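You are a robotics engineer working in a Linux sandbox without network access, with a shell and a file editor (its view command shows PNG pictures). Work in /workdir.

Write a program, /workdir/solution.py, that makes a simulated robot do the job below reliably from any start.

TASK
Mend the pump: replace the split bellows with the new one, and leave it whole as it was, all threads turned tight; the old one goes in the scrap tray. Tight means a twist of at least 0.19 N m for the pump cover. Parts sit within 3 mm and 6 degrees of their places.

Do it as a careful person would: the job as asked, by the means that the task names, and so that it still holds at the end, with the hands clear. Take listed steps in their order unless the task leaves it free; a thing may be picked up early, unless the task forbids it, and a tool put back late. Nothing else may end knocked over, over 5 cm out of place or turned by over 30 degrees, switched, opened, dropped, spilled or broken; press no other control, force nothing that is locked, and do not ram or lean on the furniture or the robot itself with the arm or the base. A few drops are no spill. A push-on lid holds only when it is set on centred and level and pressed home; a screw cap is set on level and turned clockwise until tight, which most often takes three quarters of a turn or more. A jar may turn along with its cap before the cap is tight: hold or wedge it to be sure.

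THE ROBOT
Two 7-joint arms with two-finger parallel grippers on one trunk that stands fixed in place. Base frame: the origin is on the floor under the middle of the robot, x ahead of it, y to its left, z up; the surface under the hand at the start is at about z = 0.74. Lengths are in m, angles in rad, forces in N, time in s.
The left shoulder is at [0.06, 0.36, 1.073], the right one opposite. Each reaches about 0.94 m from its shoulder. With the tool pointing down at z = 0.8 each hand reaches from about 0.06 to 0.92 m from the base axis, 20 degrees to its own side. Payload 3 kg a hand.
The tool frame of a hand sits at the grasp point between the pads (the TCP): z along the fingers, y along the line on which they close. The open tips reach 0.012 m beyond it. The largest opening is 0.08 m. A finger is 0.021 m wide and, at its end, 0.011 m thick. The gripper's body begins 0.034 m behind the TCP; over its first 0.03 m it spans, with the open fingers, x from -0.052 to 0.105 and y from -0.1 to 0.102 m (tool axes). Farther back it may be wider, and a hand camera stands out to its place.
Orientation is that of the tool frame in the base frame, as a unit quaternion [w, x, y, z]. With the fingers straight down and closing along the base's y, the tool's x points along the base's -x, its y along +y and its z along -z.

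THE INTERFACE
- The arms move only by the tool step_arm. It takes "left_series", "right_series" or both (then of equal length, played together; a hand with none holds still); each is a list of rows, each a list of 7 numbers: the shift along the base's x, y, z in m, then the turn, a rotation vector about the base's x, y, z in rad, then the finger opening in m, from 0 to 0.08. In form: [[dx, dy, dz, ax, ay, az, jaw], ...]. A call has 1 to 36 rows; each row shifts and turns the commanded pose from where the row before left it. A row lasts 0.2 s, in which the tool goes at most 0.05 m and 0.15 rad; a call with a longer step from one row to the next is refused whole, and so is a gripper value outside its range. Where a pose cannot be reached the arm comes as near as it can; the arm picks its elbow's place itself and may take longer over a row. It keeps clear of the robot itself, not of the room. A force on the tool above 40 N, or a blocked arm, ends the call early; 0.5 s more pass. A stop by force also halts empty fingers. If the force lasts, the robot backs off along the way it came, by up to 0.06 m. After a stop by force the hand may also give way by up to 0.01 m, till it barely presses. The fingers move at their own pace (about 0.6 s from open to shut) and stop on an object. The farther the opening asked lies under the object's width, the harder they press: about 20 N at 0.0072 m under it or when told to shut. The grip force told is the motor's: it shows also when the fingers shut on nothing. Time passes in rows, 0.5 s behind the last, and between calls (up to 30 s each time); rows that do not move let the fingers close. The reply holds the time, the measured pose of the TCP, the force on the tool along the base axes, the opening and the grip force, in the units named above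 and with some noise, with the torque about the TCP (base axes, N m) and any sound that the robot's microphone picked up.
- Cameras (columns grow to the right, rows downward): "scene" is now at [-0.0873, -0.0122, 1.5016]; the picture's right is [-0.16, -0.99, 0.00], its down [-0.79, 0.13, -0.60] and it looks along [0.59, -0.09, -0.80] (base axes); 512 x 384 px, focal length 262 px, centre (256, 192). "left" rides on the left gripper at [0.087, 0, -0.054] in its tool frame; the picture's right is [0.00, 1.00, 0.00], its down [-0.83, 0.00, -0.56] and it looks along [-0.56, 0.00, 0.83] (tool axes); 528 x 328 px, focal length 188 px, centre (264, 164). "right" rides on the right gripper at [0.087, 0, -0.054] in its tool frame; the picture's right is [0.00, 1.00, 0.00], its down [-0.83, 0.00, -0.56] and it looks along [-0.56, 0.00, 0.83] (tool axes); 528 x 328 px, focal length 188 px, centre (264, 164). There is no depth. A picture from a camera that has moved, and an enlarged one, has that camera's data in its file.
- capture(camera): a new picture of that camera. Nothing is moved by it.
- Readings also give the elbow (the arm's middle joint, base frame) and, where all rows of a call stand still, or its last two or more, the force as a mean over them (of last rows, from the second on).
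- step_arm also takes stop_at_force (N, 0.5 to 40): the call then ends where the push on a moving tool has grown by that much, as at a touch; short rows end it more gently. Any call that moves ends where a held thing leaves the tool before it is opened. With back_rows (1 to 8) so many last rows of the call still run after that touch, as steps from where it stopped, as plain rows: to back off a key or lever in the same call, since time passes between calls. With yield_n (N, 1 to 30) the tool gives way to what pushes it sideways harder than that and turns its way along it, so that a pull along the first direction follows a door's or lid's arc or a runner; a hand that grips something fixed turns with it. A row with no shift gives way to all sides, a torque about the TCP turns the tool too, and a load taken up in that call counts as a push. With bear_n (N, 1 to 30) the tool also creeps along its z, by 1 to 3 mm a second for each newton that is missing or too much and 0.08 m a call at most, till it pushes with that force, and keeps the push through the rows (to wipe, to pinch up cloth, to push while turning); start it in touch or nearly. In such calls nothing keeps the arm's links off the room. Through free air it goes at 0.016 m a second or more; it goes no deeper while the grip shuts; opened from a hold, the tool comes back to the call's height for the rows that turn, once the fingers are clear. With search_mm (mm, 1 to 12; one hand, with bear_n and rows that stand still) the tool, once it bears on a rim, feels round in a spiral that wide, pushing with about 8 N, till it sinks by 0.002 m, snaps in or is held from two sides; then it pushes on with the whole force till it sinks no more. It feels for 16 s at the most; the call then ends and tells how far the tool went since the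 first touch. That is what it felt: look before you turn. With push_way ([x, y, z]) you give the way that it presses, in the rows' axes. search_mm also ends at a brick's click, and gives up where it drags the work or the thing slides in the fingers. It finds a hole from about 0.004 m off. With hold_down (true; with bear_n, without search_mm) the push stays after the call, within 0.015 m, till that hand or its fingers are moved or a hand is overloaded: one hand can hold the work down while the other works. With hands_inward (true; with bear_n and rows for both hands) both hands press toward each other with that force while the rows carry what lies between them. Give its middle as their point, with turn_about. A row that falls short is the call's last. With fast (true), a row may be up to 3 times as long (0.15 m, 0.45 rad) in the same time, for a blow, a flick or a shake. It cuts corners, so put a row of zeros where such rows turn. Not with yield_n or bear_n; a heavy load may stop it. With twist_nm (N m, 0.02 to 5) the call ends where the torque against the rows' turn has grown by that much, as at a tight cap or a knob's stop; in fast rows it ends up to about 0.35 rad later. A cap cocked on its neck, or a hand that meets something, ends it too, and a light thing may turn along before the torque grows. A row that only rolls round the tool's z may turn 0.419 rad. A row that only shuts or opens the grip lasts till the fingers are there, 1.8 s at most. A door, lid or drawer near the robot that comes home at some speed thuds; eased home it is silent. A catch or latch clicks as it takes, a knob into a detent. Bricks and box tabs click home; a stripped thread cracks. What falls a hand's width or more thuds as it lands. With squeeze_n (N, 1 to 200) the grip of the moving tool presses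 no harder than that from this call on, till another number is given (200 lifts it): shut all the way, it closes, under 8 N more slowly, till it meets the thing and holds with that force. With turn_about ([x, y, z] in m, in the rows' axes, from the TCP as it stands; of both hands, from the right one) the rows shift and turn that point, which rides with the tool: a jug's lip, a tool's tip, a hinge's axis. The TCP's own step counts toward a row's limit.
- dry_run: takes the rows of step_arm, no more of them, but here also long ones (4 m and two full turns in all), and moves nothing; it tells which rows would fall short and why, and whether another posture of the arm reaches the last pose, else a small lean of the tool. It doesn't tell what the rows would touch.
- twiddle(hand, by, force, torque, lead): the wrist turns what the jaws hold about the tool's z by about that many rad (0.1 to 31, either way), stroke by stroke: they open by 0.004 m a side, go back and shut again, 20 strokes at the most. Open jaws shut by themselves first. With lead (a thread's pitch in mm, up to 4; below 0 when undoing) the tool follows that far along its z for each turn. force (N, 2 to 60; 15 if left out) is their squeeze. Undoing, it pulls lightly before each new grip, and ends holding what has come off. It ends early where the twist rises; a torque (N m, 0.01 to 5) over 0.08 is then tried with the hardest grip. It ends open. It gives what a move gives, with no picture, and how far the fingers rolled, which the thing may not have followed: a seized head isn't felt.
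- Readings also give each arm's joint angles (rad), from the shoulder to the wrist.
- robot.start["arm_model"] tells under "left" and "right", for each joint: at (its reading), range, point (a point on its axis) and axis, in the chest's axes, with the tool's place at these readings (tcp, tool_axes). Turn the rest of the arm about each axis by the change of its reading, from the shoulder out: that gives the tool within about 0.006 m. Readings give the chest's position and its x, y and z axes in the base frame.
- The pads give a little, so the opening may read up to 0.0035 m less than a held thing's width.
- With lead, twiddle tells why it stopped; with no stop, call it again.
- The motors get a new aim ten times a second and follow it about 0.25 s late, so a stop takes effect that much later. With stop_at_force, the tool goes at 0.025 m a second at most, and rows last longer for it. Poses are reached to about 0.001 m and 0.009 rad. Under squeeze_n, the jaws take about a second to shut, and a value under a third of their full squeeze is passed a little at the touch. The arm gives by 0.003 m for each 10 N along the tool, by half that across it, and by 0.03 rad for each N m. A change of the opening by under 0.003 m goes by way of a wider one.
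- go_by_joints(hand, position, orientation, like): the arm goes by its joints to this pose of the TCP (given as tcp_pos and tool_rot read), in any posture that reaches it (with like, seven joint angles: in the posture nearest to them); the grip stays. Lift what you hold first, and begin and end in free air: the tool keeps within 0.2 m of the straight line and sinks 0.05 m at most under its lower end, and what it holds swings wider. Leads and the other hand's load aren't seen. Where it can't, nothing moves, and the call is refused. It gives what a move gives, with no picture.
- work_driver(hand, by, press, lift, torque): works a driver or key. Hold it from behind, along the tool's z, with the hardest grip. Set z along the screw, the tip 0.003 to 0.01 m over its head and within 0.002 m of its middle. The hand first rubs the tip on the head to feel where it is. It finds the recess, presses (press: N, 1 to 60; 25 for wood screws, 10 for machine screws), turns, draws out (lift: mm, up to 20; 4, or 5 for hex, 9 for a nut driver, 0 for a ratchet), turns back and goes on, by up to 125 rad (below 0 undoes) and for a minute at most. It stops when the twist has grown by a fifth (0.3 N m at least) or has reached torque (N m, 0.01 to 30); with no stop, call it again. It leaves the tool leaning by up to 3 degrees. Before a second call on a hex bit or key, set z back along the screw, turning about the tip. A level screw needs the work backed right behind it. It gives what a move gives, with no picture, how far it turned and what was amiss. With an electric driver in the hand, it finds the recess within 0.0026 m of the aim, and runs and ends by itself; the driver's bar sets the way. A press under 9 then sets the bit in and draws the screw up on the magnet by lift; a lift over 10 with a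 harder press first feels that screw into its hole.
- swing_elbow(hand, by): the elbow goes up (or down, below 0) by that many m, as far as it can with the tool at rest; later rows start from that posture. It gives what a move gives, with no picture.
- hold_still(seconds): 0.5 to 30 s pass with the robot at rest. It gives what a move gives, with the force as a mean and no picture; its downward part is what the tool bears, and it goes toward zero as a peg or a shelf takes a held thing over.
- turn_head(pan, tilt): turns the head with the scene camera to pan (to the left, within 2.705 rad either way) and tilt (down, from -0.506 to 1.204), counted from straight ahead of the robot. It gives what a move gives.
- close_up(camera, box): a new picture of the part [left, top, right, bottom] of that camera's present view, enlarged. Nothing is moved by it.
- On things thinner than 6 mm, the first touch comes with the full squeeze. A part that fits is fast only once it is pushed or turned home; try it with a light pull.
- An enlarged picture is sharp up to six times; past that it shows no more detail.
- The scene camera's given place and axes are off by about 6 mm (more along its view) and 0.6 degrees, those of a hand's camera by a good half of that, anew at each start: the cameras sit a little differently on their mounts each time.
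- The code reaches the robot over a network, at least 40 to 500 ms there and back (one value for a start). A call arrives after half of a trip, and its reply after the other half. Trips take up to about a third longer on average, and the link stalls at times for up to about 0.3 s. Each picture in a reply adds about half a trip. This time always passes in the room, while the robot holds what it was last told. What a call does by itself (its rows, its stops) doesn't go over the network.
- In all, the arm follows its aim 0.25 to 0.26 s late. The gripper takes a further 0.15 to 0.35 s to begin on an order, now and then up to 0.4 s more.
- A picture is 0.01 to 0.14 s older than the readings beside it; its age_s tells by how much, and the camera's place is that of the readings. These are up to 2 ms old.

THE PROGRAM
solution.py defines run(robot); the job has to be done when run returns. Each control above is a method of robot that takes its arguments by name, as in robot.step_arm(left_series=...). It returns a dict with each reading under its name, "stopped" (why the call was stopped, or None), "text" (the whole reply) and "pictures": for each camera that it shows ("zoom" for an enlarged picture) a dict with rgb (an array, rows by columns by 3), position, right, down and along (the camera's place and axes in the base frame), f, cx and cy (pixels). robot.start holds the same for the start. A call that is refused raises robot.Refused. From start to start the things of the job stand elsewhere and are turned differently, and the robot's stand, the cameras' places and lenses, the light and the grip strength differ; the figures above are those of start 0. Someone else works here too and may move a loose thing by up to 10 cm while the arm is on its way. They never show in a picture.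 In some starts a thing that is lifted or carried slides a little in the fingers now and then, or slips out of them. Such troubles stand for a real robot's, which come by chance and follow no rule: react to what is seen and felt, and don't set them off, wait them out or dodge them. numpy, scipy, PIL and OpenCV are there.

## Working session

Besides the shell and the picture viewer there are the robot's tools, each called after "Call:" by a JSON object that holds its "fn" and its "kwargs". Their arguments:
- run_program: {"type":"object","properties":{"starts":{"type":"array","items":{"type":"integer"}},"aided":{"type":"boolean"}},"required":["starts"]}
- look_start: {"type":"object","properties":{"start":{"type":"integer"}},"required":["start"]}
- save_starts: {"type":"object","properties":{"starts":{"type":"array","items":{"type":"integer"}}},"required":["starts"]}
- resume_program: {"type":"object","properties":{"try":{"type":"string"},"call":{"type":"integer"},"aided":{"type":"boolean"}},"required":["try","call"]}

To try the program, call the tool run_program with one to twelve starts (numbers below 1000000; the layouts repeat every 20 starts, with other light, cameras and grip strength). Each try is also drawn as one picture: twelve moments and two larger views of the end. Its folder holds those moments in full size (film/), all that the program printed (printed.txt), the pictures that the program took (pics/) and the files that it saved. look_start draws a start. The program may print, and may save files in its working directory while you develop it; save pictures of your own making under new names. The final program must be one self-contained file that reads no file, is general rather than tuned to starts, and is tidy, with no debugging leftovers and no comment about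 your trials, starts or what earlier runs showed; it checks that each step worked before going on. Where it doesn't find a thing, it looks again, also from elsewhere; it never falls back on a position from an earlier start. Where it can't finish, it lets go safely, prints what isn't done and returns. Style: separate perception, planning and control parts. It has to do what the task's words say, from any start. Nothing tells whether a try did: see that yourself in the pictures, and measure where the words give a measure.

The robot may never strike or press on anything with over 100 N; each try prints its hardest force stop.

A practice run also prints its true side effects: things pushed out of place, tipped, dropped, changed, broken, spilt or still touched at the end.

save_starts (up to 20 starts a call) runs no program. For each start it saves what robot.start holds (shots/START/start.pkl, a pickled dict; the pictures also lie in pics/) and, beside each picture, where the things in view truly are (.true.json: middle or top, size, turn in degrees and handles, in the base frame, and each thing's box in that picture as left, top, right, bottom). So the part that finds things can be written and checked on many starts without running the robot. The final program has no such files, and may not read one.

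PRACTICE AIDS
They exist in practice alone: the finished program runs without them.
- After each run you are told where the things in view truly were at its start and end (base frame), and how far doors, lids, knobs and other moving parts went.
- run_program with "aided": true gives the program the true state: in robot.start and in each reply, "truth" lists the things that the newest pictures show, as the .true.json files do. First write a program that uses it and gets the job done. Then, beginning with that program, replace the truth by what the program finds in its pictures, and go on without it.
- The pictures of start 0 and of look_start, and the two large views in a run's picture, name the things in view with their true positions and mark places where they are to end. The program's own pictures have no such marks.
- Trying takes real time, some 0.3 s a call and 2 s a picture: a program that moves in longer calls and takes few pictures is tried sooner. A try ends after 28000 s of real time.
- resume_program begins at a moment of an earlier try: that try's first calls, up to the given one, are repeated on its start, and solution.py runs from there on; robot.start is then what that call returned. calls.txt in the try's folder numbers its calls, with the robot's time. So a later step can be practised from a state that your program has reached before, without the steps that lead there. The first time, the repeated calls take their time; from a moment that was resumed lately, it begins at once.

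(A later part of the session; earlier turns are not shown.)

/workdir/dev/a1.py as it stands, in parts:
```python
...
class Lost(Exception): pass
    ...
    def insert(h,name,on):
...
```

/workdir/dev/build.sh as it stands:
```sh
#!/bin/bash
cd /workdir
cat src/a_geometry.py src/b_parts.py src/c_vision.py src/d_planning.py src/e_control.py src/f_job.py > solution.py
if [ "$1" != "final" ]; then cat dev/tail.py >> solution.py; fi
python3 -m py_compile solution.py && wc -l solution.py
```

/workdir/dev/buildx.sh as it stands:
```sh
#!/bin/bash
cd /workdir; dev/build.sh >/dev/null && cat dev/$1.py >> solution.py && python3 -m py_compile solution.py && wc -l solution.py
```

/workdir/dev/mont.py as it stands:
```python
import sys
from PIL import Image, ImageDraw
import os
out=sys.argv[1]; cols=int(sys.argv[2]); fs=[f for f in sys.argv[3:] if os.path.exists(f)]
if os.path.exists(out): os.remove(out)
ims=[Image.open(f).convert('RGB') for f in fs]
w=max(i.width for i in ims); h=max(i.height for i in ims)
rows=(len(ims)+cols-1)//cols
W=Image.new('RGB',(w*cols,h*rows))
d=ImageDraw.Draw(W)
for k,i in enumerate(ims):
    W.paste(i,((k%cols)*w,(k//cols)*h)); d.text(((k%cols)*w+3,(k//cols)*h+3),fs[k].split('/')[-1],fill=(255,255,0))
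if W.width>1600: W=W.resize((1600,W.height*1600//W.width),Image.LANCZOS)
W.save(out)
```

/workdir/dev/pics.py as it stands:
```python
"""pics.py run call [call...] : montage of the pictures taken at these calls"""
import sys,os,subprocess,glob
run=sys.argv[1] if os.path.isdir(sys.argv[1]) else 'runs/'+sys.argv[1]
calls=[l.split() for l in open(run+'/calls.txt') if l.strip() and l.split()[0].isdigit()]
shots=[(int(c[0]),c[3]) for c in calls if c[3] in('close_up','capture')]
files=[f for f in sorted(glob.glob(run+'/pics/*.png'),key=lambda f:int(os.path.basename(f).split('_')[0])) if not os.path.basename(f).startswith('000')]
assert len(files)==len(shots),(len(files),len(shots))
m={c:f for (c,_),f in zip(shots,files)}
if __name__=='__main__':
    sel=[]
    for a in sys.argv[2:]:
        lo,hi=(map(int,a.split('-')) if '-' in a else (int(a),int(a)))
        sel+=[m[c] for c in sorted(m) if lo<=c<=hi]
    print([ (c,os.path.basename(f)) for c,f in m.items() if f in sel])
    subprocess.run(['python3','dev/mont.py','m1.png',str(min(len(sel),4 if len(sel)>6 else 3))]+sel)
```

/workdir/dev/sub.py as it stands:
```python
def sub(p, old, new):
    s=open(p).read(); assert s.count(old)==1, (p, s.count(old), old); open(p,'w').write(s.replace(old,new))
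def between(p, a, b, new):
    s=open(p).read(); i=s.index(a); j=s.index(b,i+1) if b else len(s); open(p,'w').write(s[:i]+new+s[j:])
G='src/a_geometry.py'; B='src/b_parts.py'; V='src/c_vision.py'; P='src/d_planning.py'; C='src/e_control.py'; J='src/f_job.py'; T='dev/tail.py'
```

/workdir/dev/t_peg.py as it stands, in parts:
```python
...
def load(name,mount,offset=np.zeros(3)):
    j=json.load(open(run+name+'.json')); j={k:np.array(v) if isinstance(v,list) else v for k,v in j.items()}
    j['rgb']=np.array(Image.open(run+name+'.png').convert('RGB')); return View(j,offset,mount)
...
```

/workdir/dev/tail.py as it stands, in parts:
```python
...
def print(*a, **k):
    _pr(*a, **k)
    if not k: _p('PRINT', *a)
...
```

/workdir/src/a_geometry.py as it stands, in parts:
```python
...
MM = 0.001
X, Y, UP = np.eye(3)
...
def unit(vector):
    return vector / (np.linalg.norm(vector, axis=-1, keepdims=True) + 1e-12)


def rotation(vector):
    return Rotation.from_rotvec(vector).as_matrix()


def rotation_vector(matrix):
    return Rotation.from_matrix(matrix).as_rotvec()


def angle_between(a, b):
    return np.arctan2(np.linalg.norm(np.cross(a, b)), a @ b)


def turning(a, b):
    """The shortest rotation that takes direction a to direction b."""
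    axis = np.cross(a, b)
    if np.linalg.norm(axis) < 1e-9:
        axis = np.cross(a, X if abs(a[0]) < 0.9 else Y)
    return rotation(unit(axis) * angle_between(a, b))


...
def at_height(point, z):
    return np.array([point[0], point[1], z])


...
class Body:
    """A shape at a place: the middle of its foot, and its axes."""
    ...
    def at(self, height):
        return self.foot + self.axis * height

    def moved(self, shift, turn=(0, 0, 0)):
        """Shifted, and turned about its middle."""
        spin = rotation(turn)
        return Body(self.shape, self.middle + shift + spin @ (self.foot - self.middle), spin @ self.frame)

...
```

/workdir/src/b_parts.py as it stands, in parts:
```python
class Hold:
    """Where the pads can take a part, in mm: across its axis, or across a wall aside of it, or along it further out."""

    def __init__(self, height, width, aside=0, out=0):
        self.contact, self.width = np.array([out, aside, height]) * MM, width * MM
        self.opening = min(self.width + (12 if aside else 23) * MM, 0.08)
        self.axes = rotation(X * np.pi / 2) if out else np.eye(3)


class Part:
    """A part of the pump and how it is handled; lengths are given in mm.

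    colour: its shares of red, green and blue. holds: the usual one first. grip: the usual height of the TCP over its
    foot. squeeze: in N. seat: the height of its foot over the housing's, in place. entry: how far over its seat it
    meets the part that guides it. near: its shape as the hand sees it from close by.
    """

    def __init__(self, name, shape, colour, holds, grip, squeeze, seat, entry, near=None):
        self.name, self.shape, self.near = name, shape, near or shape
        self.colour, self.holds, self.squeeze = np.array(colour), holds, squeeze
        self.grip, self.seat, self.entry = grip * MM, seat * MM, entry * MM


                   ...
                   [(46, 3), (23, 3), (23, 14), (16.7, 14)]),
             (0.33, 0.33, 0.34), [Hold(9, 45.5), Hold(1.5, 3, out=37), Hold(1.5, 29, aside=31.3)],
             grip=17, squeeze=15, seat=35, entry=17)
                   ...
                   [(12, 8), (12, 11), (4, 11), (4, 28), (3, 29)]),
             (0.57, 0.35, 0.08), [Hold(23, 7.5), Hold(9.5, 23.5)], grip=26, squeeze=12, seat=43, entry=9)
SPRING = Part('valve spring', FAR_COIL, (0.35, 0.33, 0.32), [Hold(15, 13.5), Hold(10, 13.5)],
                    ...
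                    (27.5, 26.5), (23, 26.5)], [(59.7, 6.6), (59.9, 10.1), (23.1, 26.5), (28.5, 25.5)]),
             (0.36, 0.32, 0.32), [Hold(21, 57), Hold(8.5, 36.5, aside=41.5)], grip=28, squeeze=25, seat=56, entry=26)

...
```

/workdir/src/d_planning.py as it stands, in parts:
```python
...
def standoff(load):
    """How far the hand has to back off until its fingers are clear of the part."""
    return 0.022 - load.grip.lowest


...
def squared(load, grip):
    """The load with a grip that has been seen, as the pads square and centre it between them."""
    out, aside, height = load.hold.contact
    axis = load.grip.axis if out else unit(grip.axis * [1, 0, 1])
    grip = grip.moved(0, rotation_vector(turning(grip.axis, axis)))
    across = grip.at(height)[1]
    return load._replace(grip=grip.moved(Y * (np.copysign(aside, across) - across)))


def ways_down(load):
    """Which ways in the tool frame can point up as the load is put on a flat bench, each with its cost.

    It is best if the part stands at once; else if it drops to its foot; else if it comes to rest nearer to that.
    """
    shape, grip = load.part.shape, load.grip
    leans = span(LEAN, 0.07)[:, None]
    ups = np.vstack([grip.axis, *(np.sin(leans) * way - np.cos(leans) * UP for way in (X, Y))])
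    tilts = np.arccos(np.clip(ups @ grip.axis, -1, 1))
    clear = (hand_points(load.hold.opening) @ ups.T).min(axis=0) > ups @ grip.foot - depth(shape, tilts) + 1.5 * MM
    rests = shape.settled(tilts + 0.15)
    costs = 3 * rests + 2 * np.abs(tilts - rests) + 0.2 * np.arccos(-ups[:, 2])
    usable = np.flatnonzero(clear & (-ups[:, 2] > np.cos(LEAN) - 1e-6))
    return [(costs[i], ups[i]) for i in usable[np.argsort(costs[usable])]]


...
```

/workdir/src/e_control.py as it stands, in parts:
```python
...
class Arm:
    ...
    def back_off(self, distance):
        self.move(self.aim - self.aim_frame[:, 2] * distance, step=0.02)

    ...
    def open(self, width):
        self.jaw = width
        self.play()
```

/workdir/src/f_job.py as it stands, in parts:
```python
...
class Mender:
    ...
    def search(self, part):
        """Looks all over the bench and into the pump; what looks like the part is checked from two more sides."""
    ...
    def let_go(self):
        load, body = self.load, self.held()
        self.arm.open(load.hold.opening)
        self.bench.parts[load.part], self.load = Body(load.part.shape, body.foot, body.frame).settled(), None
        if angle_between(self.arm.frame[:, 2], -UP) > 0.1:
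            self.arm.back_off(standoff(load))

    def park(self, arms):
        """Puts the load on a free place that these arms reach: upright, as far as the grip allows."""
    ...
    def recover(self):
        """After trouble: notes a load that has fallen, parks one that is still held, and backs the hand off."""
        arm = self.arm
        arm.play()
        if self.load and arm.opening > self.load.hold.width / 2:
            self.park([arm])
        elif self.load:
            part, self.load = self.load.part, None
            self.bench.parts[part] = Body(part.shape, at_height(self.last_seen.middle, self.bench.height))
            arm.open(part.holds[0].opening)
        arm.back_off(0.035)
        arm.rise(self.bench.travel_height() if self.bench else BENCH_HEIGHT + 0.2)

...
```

```bash
cd /workdir && awk '/PUT_IN new/,0' runs/021_start8/log.txt | grep -E "PUT_IN|-> find|colour|lower|PRINT|measure_held|step|pick" | sed 's/F \[/F[/; s/ T \[[^]]*\]//' | head -48 | cut -c1-170
```

```text
[204 310] PUT_IN new bellows right
[206 315]    -> find ([0.6221, 0.0407, 0.7634], 'tilt 0', ('truth', [0.622, 0.04, 0.763], 0))
[206 315]     colour new bellows [0.362, 0.328, 0.311] housing (0.4794 -0.1204 0.7504 tilt 0.0)
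[215 333]    measure_held (0.6211 0.0400 0.8217 tilt 0.2) sup 0.72 slide [-0.4  0.4 -0.6] 1.0s
[215 333]    -> pick ('op', 0.03, 'hold', 0, 'grip', '(0.0001 0.0000 0.0450 tilt 179.9)', 'rot', [-0.0, 0.0, -0.01])
[217 336]    measure_held (0.4805 -0.1190 0.8219 tilt 0.2) sup 0.69 slide [-0.   0.3  0. ] 1.0s
[223 346]    step [0.4793, -0.1213, 0.8006] F[0.0, -0.9, 0.8] op 0.03 stopped in row 3 (right hand): the force on the tool changed by as much as was asked; the commanded 
[223 346]    -> lower ('gap 0.2', 'off', [-0.2, -1.0], 'tilt 0', 'rot', [-0.0, 0.0, -0.01])
[227 349]    -> find ([0.4795, -0.1207, 0.7785], 'tilt 0', ('truth', [0.479, -0.121, 0.778], 0))
[227 349]     colour new bellows [0.373, 0.324, 0.303] housing (0.4793 -0.1206 0.7504 tilt 0.0)
[227 349] PUT_IN pressure plate right
[229 354]    -> find ([0.4203, -0.428, 0.7475], 'tilt 0', ('truth', [0.42, -0.429, 0.747], 0))
[229 354]     colour pressure plate [0.35, 0.328, 0.322] housing (0.4793 -0.1206 0.7504 tilt 0.0)
[238 365]    measure_held (0.4200 -0.4267 0.8220 tilt 0.0) sup 0.77 slide [0.  0.3 0.5] 0.5s
[238 365]    -> pick ('op', 0.0456, 'hold', 0, 'grip', '(0.0001 -0.0000 0.0165 tilt 180.0)', 'rot', [0.0, -0.0, -0.01])
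[240 368]    measure_held (0.4808 -0.1193 0.8229 tilt 0.1) sup 0.76 slide [-0.   0.3  0. ] 0.5s
[248 379]    step [0.4801, -0.1201, 0.802] F[-0.1, 0.5, 0.4] op 0.0456 stopped in row 3 (right hand): the force on the tool changed by as much as was asked; the commanded
[248 379]    -> lower ('gap 0.2', 'off', [0.7, 0.5], 'tilt 0', 'rot', [0.0, -0.0, -0.01])
[252 381]    -> find ([0.4828, -0.1183, 0.7924], 'tilt 0', ('truth', [0.482, -0.119, 0.792], 0))
[252 381]     colour pressure plate [0.346, 0.323, 0.331] housing (0.4811 -0.1184 0.7504 tilt 0.0)
[252 381] PUT_IN vent valve right
[254 386]    -> find ([0.4792, -0.3169, 0.755], 'tilt 0', ('truth', [0.479, -0.318, 0.754], 0))
[254 386]     colour vent valve [0.544, 0.356, 0.1] housing (0.4811 -0.1184 0.7504 tilt 0.0)
[263 399]    measure_held (0.4787 -0.3175 0.8218 tilt 0.2) sup 0.73 slide [-0.4  0.3 -0.2] 0.5s
[263 399]    -> pick ('op', 0.007, 'hold', 0, 'grip', '(0.0007 0.0000 0.0253 tilt 179.9)', 'rot', [-0.0, 0.0, -0.01])
[265 402]    measure_held (0.4827 -0.1183 0.8221 tilt 0.2) sup 0.69 slide [-0.   0.3  0. ] 0.5s
[268 407]    step [0.4826, -0.1175, 0.8239] F[0.5, -0.2, -1.1] op 0.007 stopped in row 5 (right hand): the force on the tool changed by as much as was asked; the commande
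[268 407]    -> lower ('gap 5.2', 'off', [0.8, 0.9], 'tilt 0', 'rot', [-0.0, 0.0, -0.01])
[268 407] PRINT Once more: the vent valve did not go in.
[271 409]    measure_held (0.4818 -0.1169 0.8230 tilt 0.2) sup 0.68 slide [-0.   0.3  0. ] 0.4s
[273 411]    measure_held (0.4803 -0.3175 0.8233 tilt 0.1) sup 0.75 slide [ 0.1  0.3 -0. ] 0.5s
[278 420]    step [0.4817, -0.3186, 0.7657] F[0.8, -0.4, 0.6] op 0.007 stopped in row 3 (right hand): the force on the tool changed by as much as was asked; the commanded
[278 420]    -> lower ('gap 0.0', 'off', [-0.1, -0.2], 'tilt 0', 'rot', [0.0, 0.0, -0.0])
[283 424]    -> find ([0.4813, -0.3184, 0.7549], 'tilt 0', ('truth', [0.481, -0.319, 0.754], 0))
[283 424]     colour vent valve [0.545, 0.357, 0.099] housing (0.4811 -0.1184 0.7504 tilt 0.0)
[283 424] PUT_IN pressure plate right
[286 427]    -> find ([0.4826, -0.1178, 0.7924], 'tilt 0', ('truth', [0.482, -0.118, 0.792], 0))
[286 427]     colour pressure plate [0.347, 0.325, 0.328] housing (0.4811 -0.1185 0.7504 tilt 0.0)
[288 432]    -> find ([0.4813, -0.3181, 0.7549], 'tilt 0', ('truth', [0.481, -0.319, 0.754], 0))
[288 432]     colour vent valve [0.545, 0.358, 0.096] housing (0.4811 -0.1185 0.7504 tilt 0.0)
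[298 446]    measure_held (0.4810 -0.3179 0.8234 tilt 0.1) sup 0.73 slide [-0.5  0.4  0.5] 0.4s
[298 446]    -> pick ('op', 0.0069, 'hold', 0, 'grip', '(0.0010 0.0000 0.0260 tilt 179.9)', 'rot', [0.0, 0.0, -0.0])
[300 449]    measure_held (0.4835 -0.1144 0.8207 tilt 0.0) sup 0.64 slide [0.  0.4 0. ] 0.5s
[307 457]    step [0.4817, -0.1188, 0.8191] F[-0.1, 0.1, 0.6] op 0.0069 stopped in row 3 (right hand): the force on the tool changed by as much as was asked; the commande
[307 457]    -> lower ('gap -0.2', 'off', [-0.4, -0.2], 'tilt 0', 'rot', [0.0, 0.0, -0.0])
[311 460]    -> find ([0.4809, -0.1185, 0.8076], 'tilt 0', ('truth', [0.481, -0.119, 0.807], 0))
[311 460]     colour vent valve [0.517, 0.342, 0.14] housing (0.4808 -0.1187 0.7504 tilt 0.0)
[311 460] PUT_IN valve spring right
```

```bash
cd /workdir && grep -E "colour|stroke" runs/021_start8/log.txt | sed 's/colour//' | awk '{k=$(NF-4) $(NF-3); if (k!=p || /stroke/) print; p=k}' | cut -c1-130 | head -30; python3 dev/pics.py 021_start8 225-252
```

```text
[30 54]    -> stroke (np.float64(3.0), None)
[37 65]    -> stroke (np.float64(3.0), None)
[44 76]    -> stroke (np.float64(3.0), None)
[49 80]      pump cover [0.38, 0.33, 0.29] housing (0.4801 -0.1197 0.7504 tilt 0.0)
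[77 117]      pump button [0.379, 0.331, 0.29] housing (0.4790 -0.1187 0.7504 tilt 0.0)
[100 154]      valve spring [0.382, 0.323, 0.295] housing (0.4790 -0.1188 0.7504 tilt 0.0)
[123 196]      vent valve [0.516, 0.343, 0.141] housing (0.4790 -0.1189 0.7504 tilt 0.0)
[151 234]      pressure plate [0.347, 0.325, 0.328] housing (0.4789 -0.1188 0.7504 tilt 0.0)
[180 274]      split bellows [0.437, 0.332, 0.231] housing (0.4794 -0.1204 0.7504 tilt 0.0)
[227 349]      new bellows [0.373, 0.324, 0.303] housing (0.4793 -0.1206 0.7504 tilt 0.0)
[252 381]      pressure plate [0.346, 0.323, 0.331] housing (0.4811 -0.1184 0.7504 tilt 0.0)
[286 427]      pressure plate [0.347, 0.325, 0.328] housing (0.4811 -0.1185 0.7504 tilt 0.0)
[311 460]      vent valve [0.517, 0.342, 0.14] housing (0.4808 -0.1187 0.7504 tilt 0.0)
[337 497]      valve spring [0.367, 0.331, 0.301] housing (0.4811 -0.1184 0.7504 tilt 0.0)
[365 533]      pump button [0.378, 0.332, 0.29] housing (0.4812 -0.1185 0.7504 tilt 0.0)
[395 570]      pump cover [0.379, 0.326, 0.295] housing (0.4812 -0.1186 0.7504 tilt 0.0)
[404 589]    -> stroke (np.float64(-3.0), None)
[413 606]    -> stroke (np.float64(-3.01), None)
[420 619]    -> stroke (np.float64(-1.77), 'stopped in row 19 (right hand): the torque grew by the amount asked; the commanded pos
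[425 622]      pump cover [0.38, 0.325, 0.295] housing (0.4812 -0.1186 0.7504 tilt 0.0)
[(226, '263_zoom.png'), (227, '264_zoom.png'), (229, '266_zoom.png'), (231, '268_zoom.png'), (233, '270_zoom.png'), (238, '276_zoom.png'), (240, '278_zoom.png'), (251, '290_zoom.png'), (252, '291_zoom.png')]
```

View /workdir/m1.png

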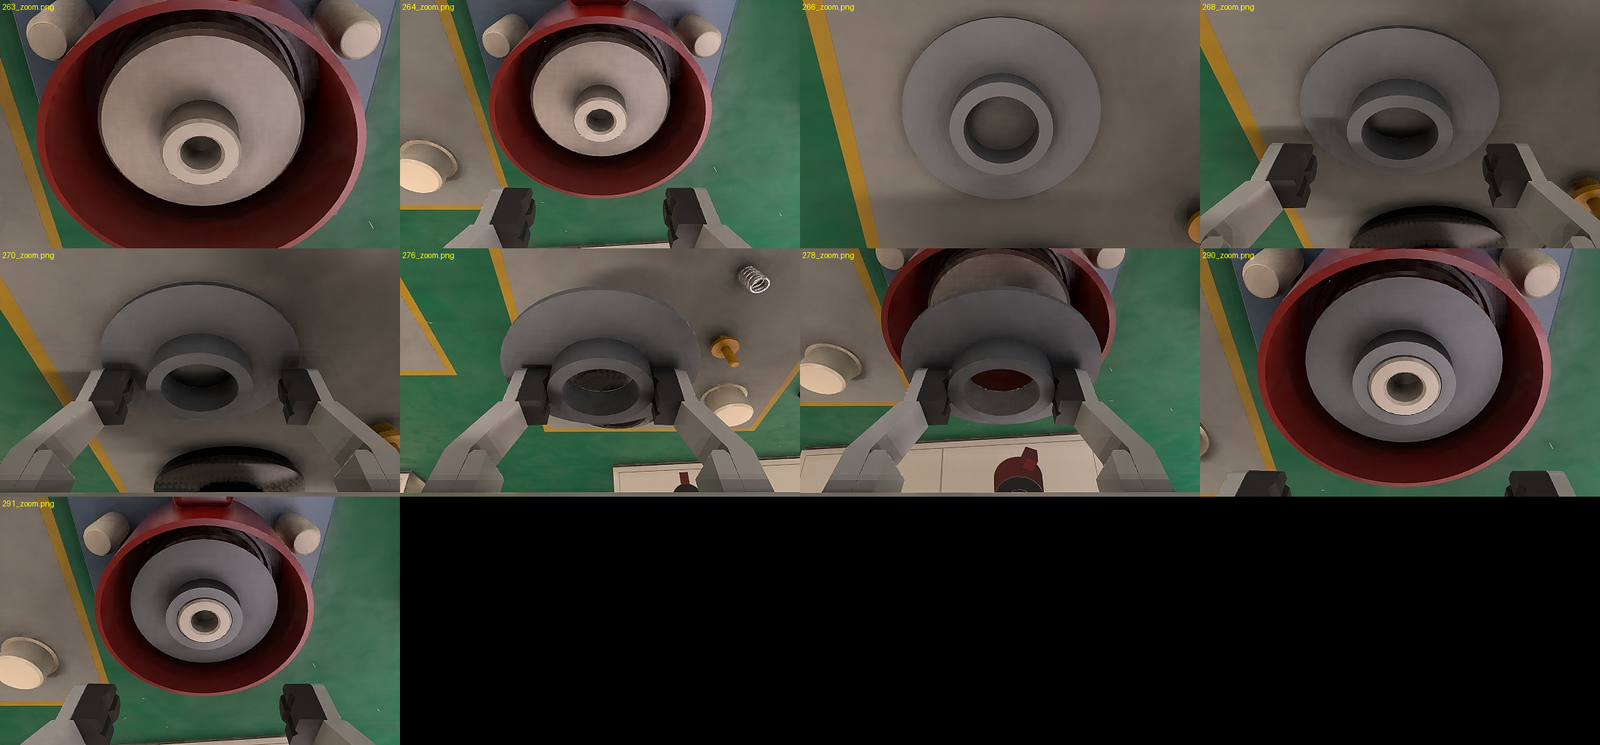

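```bash
cd /workdir && awk '/PUT_IN valve spring/,0' runs/021_start8/log.txt | grep -E "\-> find|lower|step" | sed 's/F \[/F[/; s/stopped.*//' | cut -c1-150 | head -24; grep -n "bellows\|play" start0/pics/*.json | head -3; ls runs/021_start8 runs/021_start8/film
```

```text
[313 463]    -> find ([0.4096, -0.3179, 0.75], 'tilt 0', ('truth', [0.409, -0.318, 0.75], 0))
[333 495]    step [0.4814, -0.1187, 0.8193] F[0.4, -0.5, 0.3] T [0.04, -0.01, 0.0] op 0.0137 
[333 495]    -> lower ('gap -0.5', 'off', [-0.1, -0.0], 'tilt 0', 'rot', [0.0, 0.0, -0.0])
[337 497]    -> find ([0.4815, -0.1182, 0.8139], 'tilt 0', ('truth', [0.481, -0.119, 0.814], 0))
[339 502]    -> find ([0.5682, -0.288, 0.7527], 'tilt 0', ('truth', [0.568, -0.289, 0.752], 0))
[361 531]    step [0.4813, -0.1176, 0.8244] F[0.1, 0.2, 1.2] T [-0.02, 0.01, -0.06] op 0.0434 
[361 531]    -> lower ('gap 0.0', 'off', [0.1, 0.8], 'tilt 0', 'rot', [0.0, 0.0, -0.0])
[365 533]    -> find ([0.4817, -0.1179, 0.8187], 'tilt 0', ('truth', [0.481, -0.119, 0.818], 0))
[367 538]    -> find ([0.5603, -0.4087, 0.7538], 'tilt 0', ('truth', [0.56, -0.409, 0.753], 0))
[391 568]    step [0.4808, -0.1189, 0.8348] F[-0.4, 0.9, -0.5] T [-0.01, -0.02, -0.03] op 0.057 
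[391 568]    -> lower ('gap 0.1', 'off', [-0.7, -0.4], 'tilt 0', 'rot', [0.0, 0.01, -0.0])
[395 570]    -> find ([0.4813, -0.1181, 0.8196], 'tilt 0', ('truth', [0.481, -0.119, 0.819], 0))
[402 587]    step [0.4803, -0.1187, 0.8326] F[-2.9, -3.4, 5.4] T [0.01, 0.02, 0.0] op 0.0558 
[411 604]    step [0.4802, -0.1189, 0.8303] F[-4.5, -3.7, 3.7] T [0.04, -0.04, 0.01] op 0.0564 
[418 617]    step [0.4801, -0.1186, 0.8291] F[-0.7, -0.4, 0.3] T [0.02, -0.03, 0.0] op 0.0569 
[425 622]    -> find ([0.4807, -0.1179, 0.8147], 'tilt 0', ('truth', [0.48, -0.118, 0.814], 0))
[427 626]    -> find ([0.4381, 0.1094, 0.7676], 'tilt 0', ('truth', [0.438, 0.109, 0.767], 0))
[428 626]    -> find_tray (0.4383 0.1098 0.7404 tilt 0.0)
runs/021_start8:
calls.txt
film
film.png
log.txt
pics
printed.txt
solution.py

runs/021_start8/film:
00_0s.png
01_23s.png
02_57s.png
03_79s.png
04_106s.png
05_154s.png
06_198s.png
07_277s.png
08_342s.png
09_424s.png
10_587s.png
11_634s.png
```

```bash
cd /workdir && python3 - <<'E'
import sys; sys.path.insert(0,'dev')
from sub import *
between(B,'class Hold:','class Part:','''class Hold:
    """Where the pads can take a part, in mm: across its axis at a height, or along its axis so far out from it."""

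    def __init__(self, height, width, out=0, play=22):
        self.contact, self.width, self.opening = np.array([out, 0, height]) * MM, width * MM, (width + play) * MM
        self.axes = rotation(X * np.pi / 2) if out else np.eye(3)


''')
sub(B,"[Hold(9, 45.5), Hold(1.5, 3, out=37), Hold(1.5, 29, aside=31.3)]","[Hold(9, 45.5, play=14), Hold(1.5, 3, out=37, play=14)]")
sub(B,"[Hold(21, 57), Hold(8.5, 36.5, aside=41.5)], grip=28, squeeze=25, seat=56, entry=26","[Hold(21, 57)], grip=28, squeeze=25, seat=56, entry=17")
sub(B,"seat=43, entry=9","seat=43, entry=10")
between(P,'    out, aside, height = load.hold.contact','def ways_down','''    out, _, height = load.hold.contact
    axis = load.grip.axis if out else unit(grip.axis * [1, 0, 1])
    grip = grip.moved(0, rotation_vector(turning(grip.axis, axis)))
    return load._replace(grip=grip.moved(-Y * grip.at(height)[1]))


''')
sub(J,'''        if angle_between(self.arm.frame[:, 2], -UP) > 0.1:
            self.arm.back_off(standoff(load))
''','''        self.arm.back_off(standoff(load))
''')
sub(C,"self.aim_frame[:, 2] * distance, step=0.02)","self.aim_frame[:, 2] * distance, step=0.012)")
sub(J,'''        if self.load and arm.opening > self.load.hold.width / 2:
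            self.park([arm])
        elif self.load:
            part, self.load = self.load.part, None
            self.bench.parts[part] = Body(part.shape, at_height(self.last_seen.middle, self.bench.height))
            arm.open(part.holds[0].opening)
        arm.back_off(0.035)
''','''        if not self.load:
            arm.back_off(0.035)
        elif arm.opening > self.load.hold.width / 2:
            self.park([arm])
        else:
            part, self.load = self.load.part, None
            self.bench.parts[part] = Body(part.shape, at_height(self.last_seen.middle, self.bench.height))
            arm.open(part.holds[0].opening)
''')
E
echo "1.0 valve" > dev/drop.cfg; dev/buildx.sh x_drop
```

```text
1574 solution.py
```

Call:
{"fn": "run_program", "kwargs": {"starts": [3], "aided": true}}

```text
start 3: the program ran to its end; ended at 1219 s after 554 calls; force stops 0; side effects: none; picture: runs/022_start3/film.png
truly, at the start (base frame, m): new bellows middle [0.702, 0.114, 0.763], turned 7.0 degrees; pump button middle [0.63, -0.07, 0.818], turned -90.0 degrees; pump cover middle [0.63, -0.07, 0.814], turned -90.0 degrees; scrap tray top [0.56, 0.207, 0.744], turned -98.0 degrees; pump lid housing middle [0.62, -0.07, 0.779], turned -90.0 degrees; scrap tray middle [0.56, 0.207, 0.755], turned -98.0 degrees
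truly, at the end (base frame, m): new bellows middle [0.629, -0.069, 0.778], turned 7.0 degrees; pressure plate middle [0.629, -0.068, 0.792], turned -86.0 degrees; vent valve middle [0.63, -0.069, 0.807], turned -38.0 degrees; valve spring middle [0.525, -0.302, 0.747], turned -89.0 degrees; pump button middle [0.73, -0.24, 0.752], turned -88.0 degrees; pump cover middle [0.71, -0.359, 0.753], turned 64.0 degrees; split bellows middle [0.561, 0.207, 0.767], turned -89.0 degrees; scrap tray top [0.56, 0.207, 0.744], turned -98.0 degrees; spare stopper middle [0.6, -0.6, 0.755], turned 90.0 degrees; cream spares box left inner wall middle [0.607, -0.722, 0.741], turned to 0.0 degrees (shut 90.0, open 0.0); scrap tray middle [0.56, 0.207, 0.755], turned -98.0 degrees; cream spares box left wall top middle [0.607, -0.754, 0.741], turned to 0.0 degrees (shut 90.0, open 0.0); cream spares box left front ear middle [0.524, -0.797, 0.741], turned to -0.0 degrees (shut 90.0, open 0.0)
truly, parts that move: cream spares box left inner wall turns from 90 (shut) to 0 (open) degrees: 0 at the start, 0 to 0 on the way, 0 at the end; cream spares box left wall top turns from 90 (shut) to 0 (open) degrees: 0 at the start, 0 to 0 on the way, 0 at the end; cream spares box left front ear turns from 90 (shut) to 0 (open) degrees: -0 at the start, -0 to -0 on the way, -0 at the end; cream spares box left back ear turns from 90 (shut) to 0 (open) degrees: 0 at the start, 0 to 0 on the way, 0 at the end; cream spares box left outer wall turns from 90 (shut) to 0 (open) degrees: -0 at the start, -0 to -0 on the way, -0 at the end
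Once more: injected drop of the valve spring.
Once more: injected drop of the vent valve.
Once more: injected drop of the vent valve.
Once more: injected drop of the valve spring.
Once more: the right arm does not reach [ 0.532 -0.3    0.784].
Once more: the right arm does not reach [ 0.532 -0.299  0.784].
Once more: the right arm does not reach [ 0.531 -0.299  0.786].
Once more: the right arm does not reach [ 0.531 -0.299  0.785].
Once more: the right arm does not reach [ 0.531 -0.299  0.785].
Once more: the right arm does not reach [ 0.531 -0.299  0.786].
Once more: the right arm does not reach [ 0.531 -0.299  0.785].
Once more: the right arm does not reach [ 0.531 -0.299  0.786].
Gave up: the right arm does not reach [ 0.531 -0.299  0.786]. Not done: put the valve spring in; put the pump button in; put the pump cover in; screw the cover tight; see that the split bellows still lies in the tray.
The hand could not be cleared as planned: the right arm does not reach [ 0.531 -0.299  0.785].
```

```bash
cd /workdir && cat > dev/lg.py <<'E'
"""lg.py run from to [regex]: log lines between call numbers"""
import sys,re
run,a,b=sys.argv[1],int(sys.argv[2]),int(sys.argv[3]); pat=sys.argv[4] if len(sys.argv)>4 else 'INJECT|sightings|twice|-> (find|pick|lower)|PRINT|DRY|out of reach|heard'
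for l in open(f'runs/{run}/log.txt'):
    m=re.match(r'\[(\d+) ',l)
    if m and a<=int(m.group(1))<=b and re.search(pat,l):
        l=re.sub(r' +',' ',l.rstrip()); l=re.sub(r"'|\('truth', | T \[.*?\]|np.float64",'',l); print(l[:int(sys.argv[5]) if len(sys.argv)>5 else 175])
E
python3 dev/lg.py 022_start3 100 560 'INJECT|sightings|twice|-> (find|pick|lower)|DRY|out of reach' | awk '/INJECT/{n=14} n-->0' | head -64
```

```text
[110 201] INJECT valve spring from pump row 4 of 8
[119 214] sightings 32 poses at [ 0.63 -0.07 0.75]: [] 14.7s
[121 230] sightings 489 poses at [ 0.63 -0.07 0.77]: [(0.5907 -0.1240 0.7781 tilt 19.7), (0.5904 -0.0264 0.7591 tilt 88.9), (0.5897 -0.0221 0.7614 tilt 93.3)] 205.7s
[125 264] measure_twice (0.5856 -0.1292 0.7775 tilt 11.5) sup 0.02 colour [0.36 0.33 0.3 ] 2.7s
[129 269] measure_twice (0.5904 -0.0264 0.7591 tilt 88.9) sup 0.00 colour [0.33 0.33 0.33] 0.2s
[131 271] sightings 32 poses at [0.63 0.06 0.75]: [] 12.0s
[133 286] sightings 32 poses at [ 0.76 -0.07 0.75]: [] 12.0s
[135 300] sightings 32 poses at [ 0.5 -0.07 0.75]: [] 11.6s
[137 314] sightings 32 poses at [ 0.63 -0.2 0.75]: [(0.5895 -0.2082 0.7346 tilt 2.4), (0.5881 -0.2081 0.7364 tilt 0.2), (0.5886 -0.2082 0.7341 tilt 0.9)] 11.9s
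[141 329] measure_twice (0.5868 -0.2081 0.7411 tilt 0.5) sup 0.49 colour [0.34 0.33 0.32] 3.6s
[145 335] measure_twice (0.5864 -0.2081 0.7407 tilt 1.5) sup 0.64 colour [0.34 0.33 0.32] 3.1s
[145 335] -> find ([0.5866, -0.2082, 0.7507], tilt 1, [0.587, -0.209, 0.75], 0))
[148 340] -> find ([0.6304, -0.0688, 0.8068], tilt 0, [0.629, -0.069, 0.807], 0))
[155 356] -> pick (op, 0.0073, hold, 0, grip, (0.0009 -0.0000 0.0250 tilt 180.0), rot, [0.0, 0.0, -0.0])
[155 356] INJECT vent valve from pump row 2 of 7
[164 368] sightings 80 poses at [ 0.63 -0.07 0.75]: [] 17.7s
[166 387] sightings 879 poses at [ 0.63 -0.07 0.77]: [] 224.7s
[168 419] sightings 80 poses at [0.63 0.06 0.75]: [] 21.3s
[170 443] sightings 80 poses at [ 0.76 -0.07 0.75]: [] 20.5s
[172 466] sightings 80 poses at [ 0.5 -0.07 0.75]: [] 21.7s
[174 490] sightings 80 poses at [ 0.63 -0.2 0.75]: [(0.6334 -0.1708 0.7515 tilt 115.2), (0.6334 -0.1708 0.7516 tilt 115.1)] 18.6s
[178 511] measure_twice (0.6310 -0.1712 0.7556 tilt 114.9) sup 0.73 colour [0.53 0.37 0.1 ] 2.0s
[178 511] -> find ([0.631, -0.1843, 0.7495], tilt 115, [0.631, -0.184, 0.749], 115))
[179 511] DRY every row is in reach
[190 533] -> pick (op, 0.0229, hold, 1, grip, (-0.0091 0.0000 0.0094 tilt 89.2), rot, [0.34, -0.34, 1.54])
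[194 537] DRY every row is in reach
[200 551] -> lower (gap 0.0, off, [0.3, 0.7], tilt 57, rot, [-0.47, 0.46, 1.52])
[205 558] -> find ([0.5408, -0.331, 0.752], tilt 56, [0.54, -0.331, 0.753], 56))
[221 581] INJECT vent valve from bench row 1 of 4
[230 594] sightings 80 poses at [ 0.5 -0.33 0.75]: [] 25.5s
[232 622] sightings 80 poses at [ 0.63 -0.33 0.75]: [(0.5862 -0.2950 0.7423 tilt 56.2), (0.5840 -0.2958 0.7492 tilt 114.6), (0.5839 -0.2959 0.7495 tilt 114.6)] 26.9s
[236 652] measure_twice (0.5854 -0.2960 0.7451 tilt 55.6) sup 0.65 colour [0.54 0.37 0.09] 2.1s
[236 652] -> find ([0.5886, -0.3075, 0.7533], tilt 56, [0.588, -0.308, 0.754], 55))
[237 652] DRY every row is in reach
[245 667] -> pick (op, 0.007, hold, 0, grip, (0.0096 0.0000 0.0289 tilt 159.9), rot, [0.53, 0.41, -1.04])
[251 673] DRY every row is in reach
[261 689] -> lower (gap 1.2, off, [0.5, 0.1], tilt 0, rot, [0.0, -0.35, -0.0])
[266 694] -> find ([0.63, -0.2686, 0.755], tilt 0, [0.63, -0.269, 0.754], 0))
[269 697] -> find ([0.6294, -0.069, 0.7922], tilt 0, [0.629, -0.069, 0.792], 0))
[277 712] -> pick (op, 0.0451, hold, 0, grip, (-0.0001 0.0000 0.0169 tilt 179.9), rot, [-0.0, -0.0, -0.0])
[285 726] -> lower (gap 1.0, off, [0.2, 0.3], tilt 0, rot, [0.0, -0.0, -0.0])
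[289 730] -> find ([0.5699, -0.3786, 0.7471], tilt 0, [0.57, -0.379, 0.747], 0))
[428 954] INJECT valve spring from bench row 3 of 5
[437 967] sightings 32 poses at [ 0.63 -0.2 0.75]: [] 14.2s
[439 984] sightings 32 poses at [ 0.5 -0.2 0.75]: [] 15.6s
[441 1001] sightings 32 poses at [ 0.63 -0.33 0.75]: [] 13.6s
[443 1018] sightings 32 poses at [ 0.63 -0.07 0.75]: [] 10.2s
[445 1029] sightings 489 poses at [ 0.63 -0.07 0.77]: [(0.6151 -0.1100 0.7958 tilt 89.0), (0.6153 -0.1099 0.7962 tilt 89.1), (0.6093 -0.1099 0.7976 tilt 102.8)] 184.7s
[449 1062] measure_twice (0.6144 -0.1104 0.7951 tilt 90.9) sup 0.51 colour [0.35 0.32 0.33] 3.6s
[450 1062] -> find ([0.6171, -0.1008, 0.7949], tilt 89, [0.617, -0.1, 0.795], 90))
[451 1062] DRY every row is in reach
[461 1092] -> pick (op, 0.0133, hold, 0, grip, (0.0031 -0.0000 0.0186 tilt 131.6), rot, [-0.46, 0.61, 1.23])
[467 1104] DRY every row is in reach
[469 1110] step [0.534, -0.3012, 0.8177] F [-0.2, -0.3, -1.0] op 0.0133 right hand out of reach, approached as far as the arm can: row 10 (row 10: joint 6 at its end (1 is at 
[470 1111] step [0.5337, -0.301, 0.814] F [-0.5, 0.4, 0.5] op 0.0133 right hand out of reach, approached as far as the arm can: row 1 (row 1: joint 6 at its end (1 is at the s
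[477 1116] DRY every row is in reach
```

```bash
cd /workdir && python3 dev/lg.py 022_start3 461 482 '.' 520 | grep -v measure | head -22; python3 - <<'E'
import pickle
s=pickle.load(open('/workdir/shots/3/start.pkl','rb')); print(s['arm_model']['right']['range'])
E
python3 dev/pics.py 022_start3 445-470
```

```text
[461 1092] arm moved on [-0.3 -0.1 -0.5]
[461 1092] -> pick (op, 0.0133, hold, 0, grip, (0.0031 -0.0000 0.0186 tilt 131.6), rot, [-0.46, 0.61, 1.23])
[461 1092] PARK right
[463 1099] arm moved on [-0.4 -0.3 -0. ]
[466 1104] looks_empty True (0.5398 -0.2991 0.7393 tilt 0.0) 0.1s
[466 1104] LOWER right
[467 1104] DRY every row is in reach
[469 1110] step [0.534, -0.3012, 0.8177] F [-0.2, -0.3, -1.0] op 0.0133 right hand out of reach, approached as far as the arm can: row 10 (row 10: joint 6 at its end (1 is at the shoulder); short by 0.006 m and 0.0 rad)
[470 1111] step [0.5337, -0.301, 0.814] F [-0.5, 0.4, 0.5] op 0.0133 right hand out of reach, approached as far as the arm can: row 1 (row 1: joint 6 at its end (1 is at the shoulder); short by 0.03 m and 0.0 rad)
[470 1111] TROUBLE in lower the right arm does not reach [ 0.532 -0.3 0.784]
[470 1111] TROUBLE in park the right arm does not reach [ 0.532 -0.3 0.784]
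[470 1111] PRINT Once more: the right arm does not reach [ 0.532 -0.3 0.784].
[470 1111] RECOVER right
[471 1112] PARK right
[473 1114] arm moved on [-0.2 -0.2 0.5]
[475 1116] arm moved on [-0.5 0.1 -0.3]
[476 1116] looks_empty True (0.5398 -0.2991 0.7393 tilt 0.0) 0.1s
[476 1116] LOWER right
[477 1116] DRY every row is in reach
[479 1123] step [0.5321, -0.2982, 0.8178] F [0.5, 0.4, -0.1] op 0.0133 right hand out of reach, approached as far as the arm can: row 10 (row 10: joint 6 at its end (1 is at the shoulder); short by 0.008 m and 0.0 rad)
[480 1124] step [0.5334, -0.2979, 0.8148] F [-0.6, 0.2, 0.6] op 0.0133 right hand out of reach, approached as far as the arm can: row 1 (row 1: joint 6 at its end (1 is at the shoulder); short by 0.03 m and 0.0 rad)
[480 1124] TROUBLE in lower the right arm does not reach [ 0.532 -0.299 0.784]
[[-2.86234, 2.86234], [-1.72788, 1.72788], [-2.86234, 2.86234], [0.10472, 3.03687], [-2.86234, 2.86234], [-0.57596, 3.12414], [-3.64774, 2.07694]]
[(445, '494_zoom.png'), (447, '496_zoom.png'), (449, '498_zoom.png'), (450, '499_zoom.png'), (454, '504_zoom.png'), (457, '507_zoom.png'), (461, '511_zoom.png'), (463, '513_zoom.png'), (465, '515_zoom.png'), (466, '516_zoom.png')]
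```

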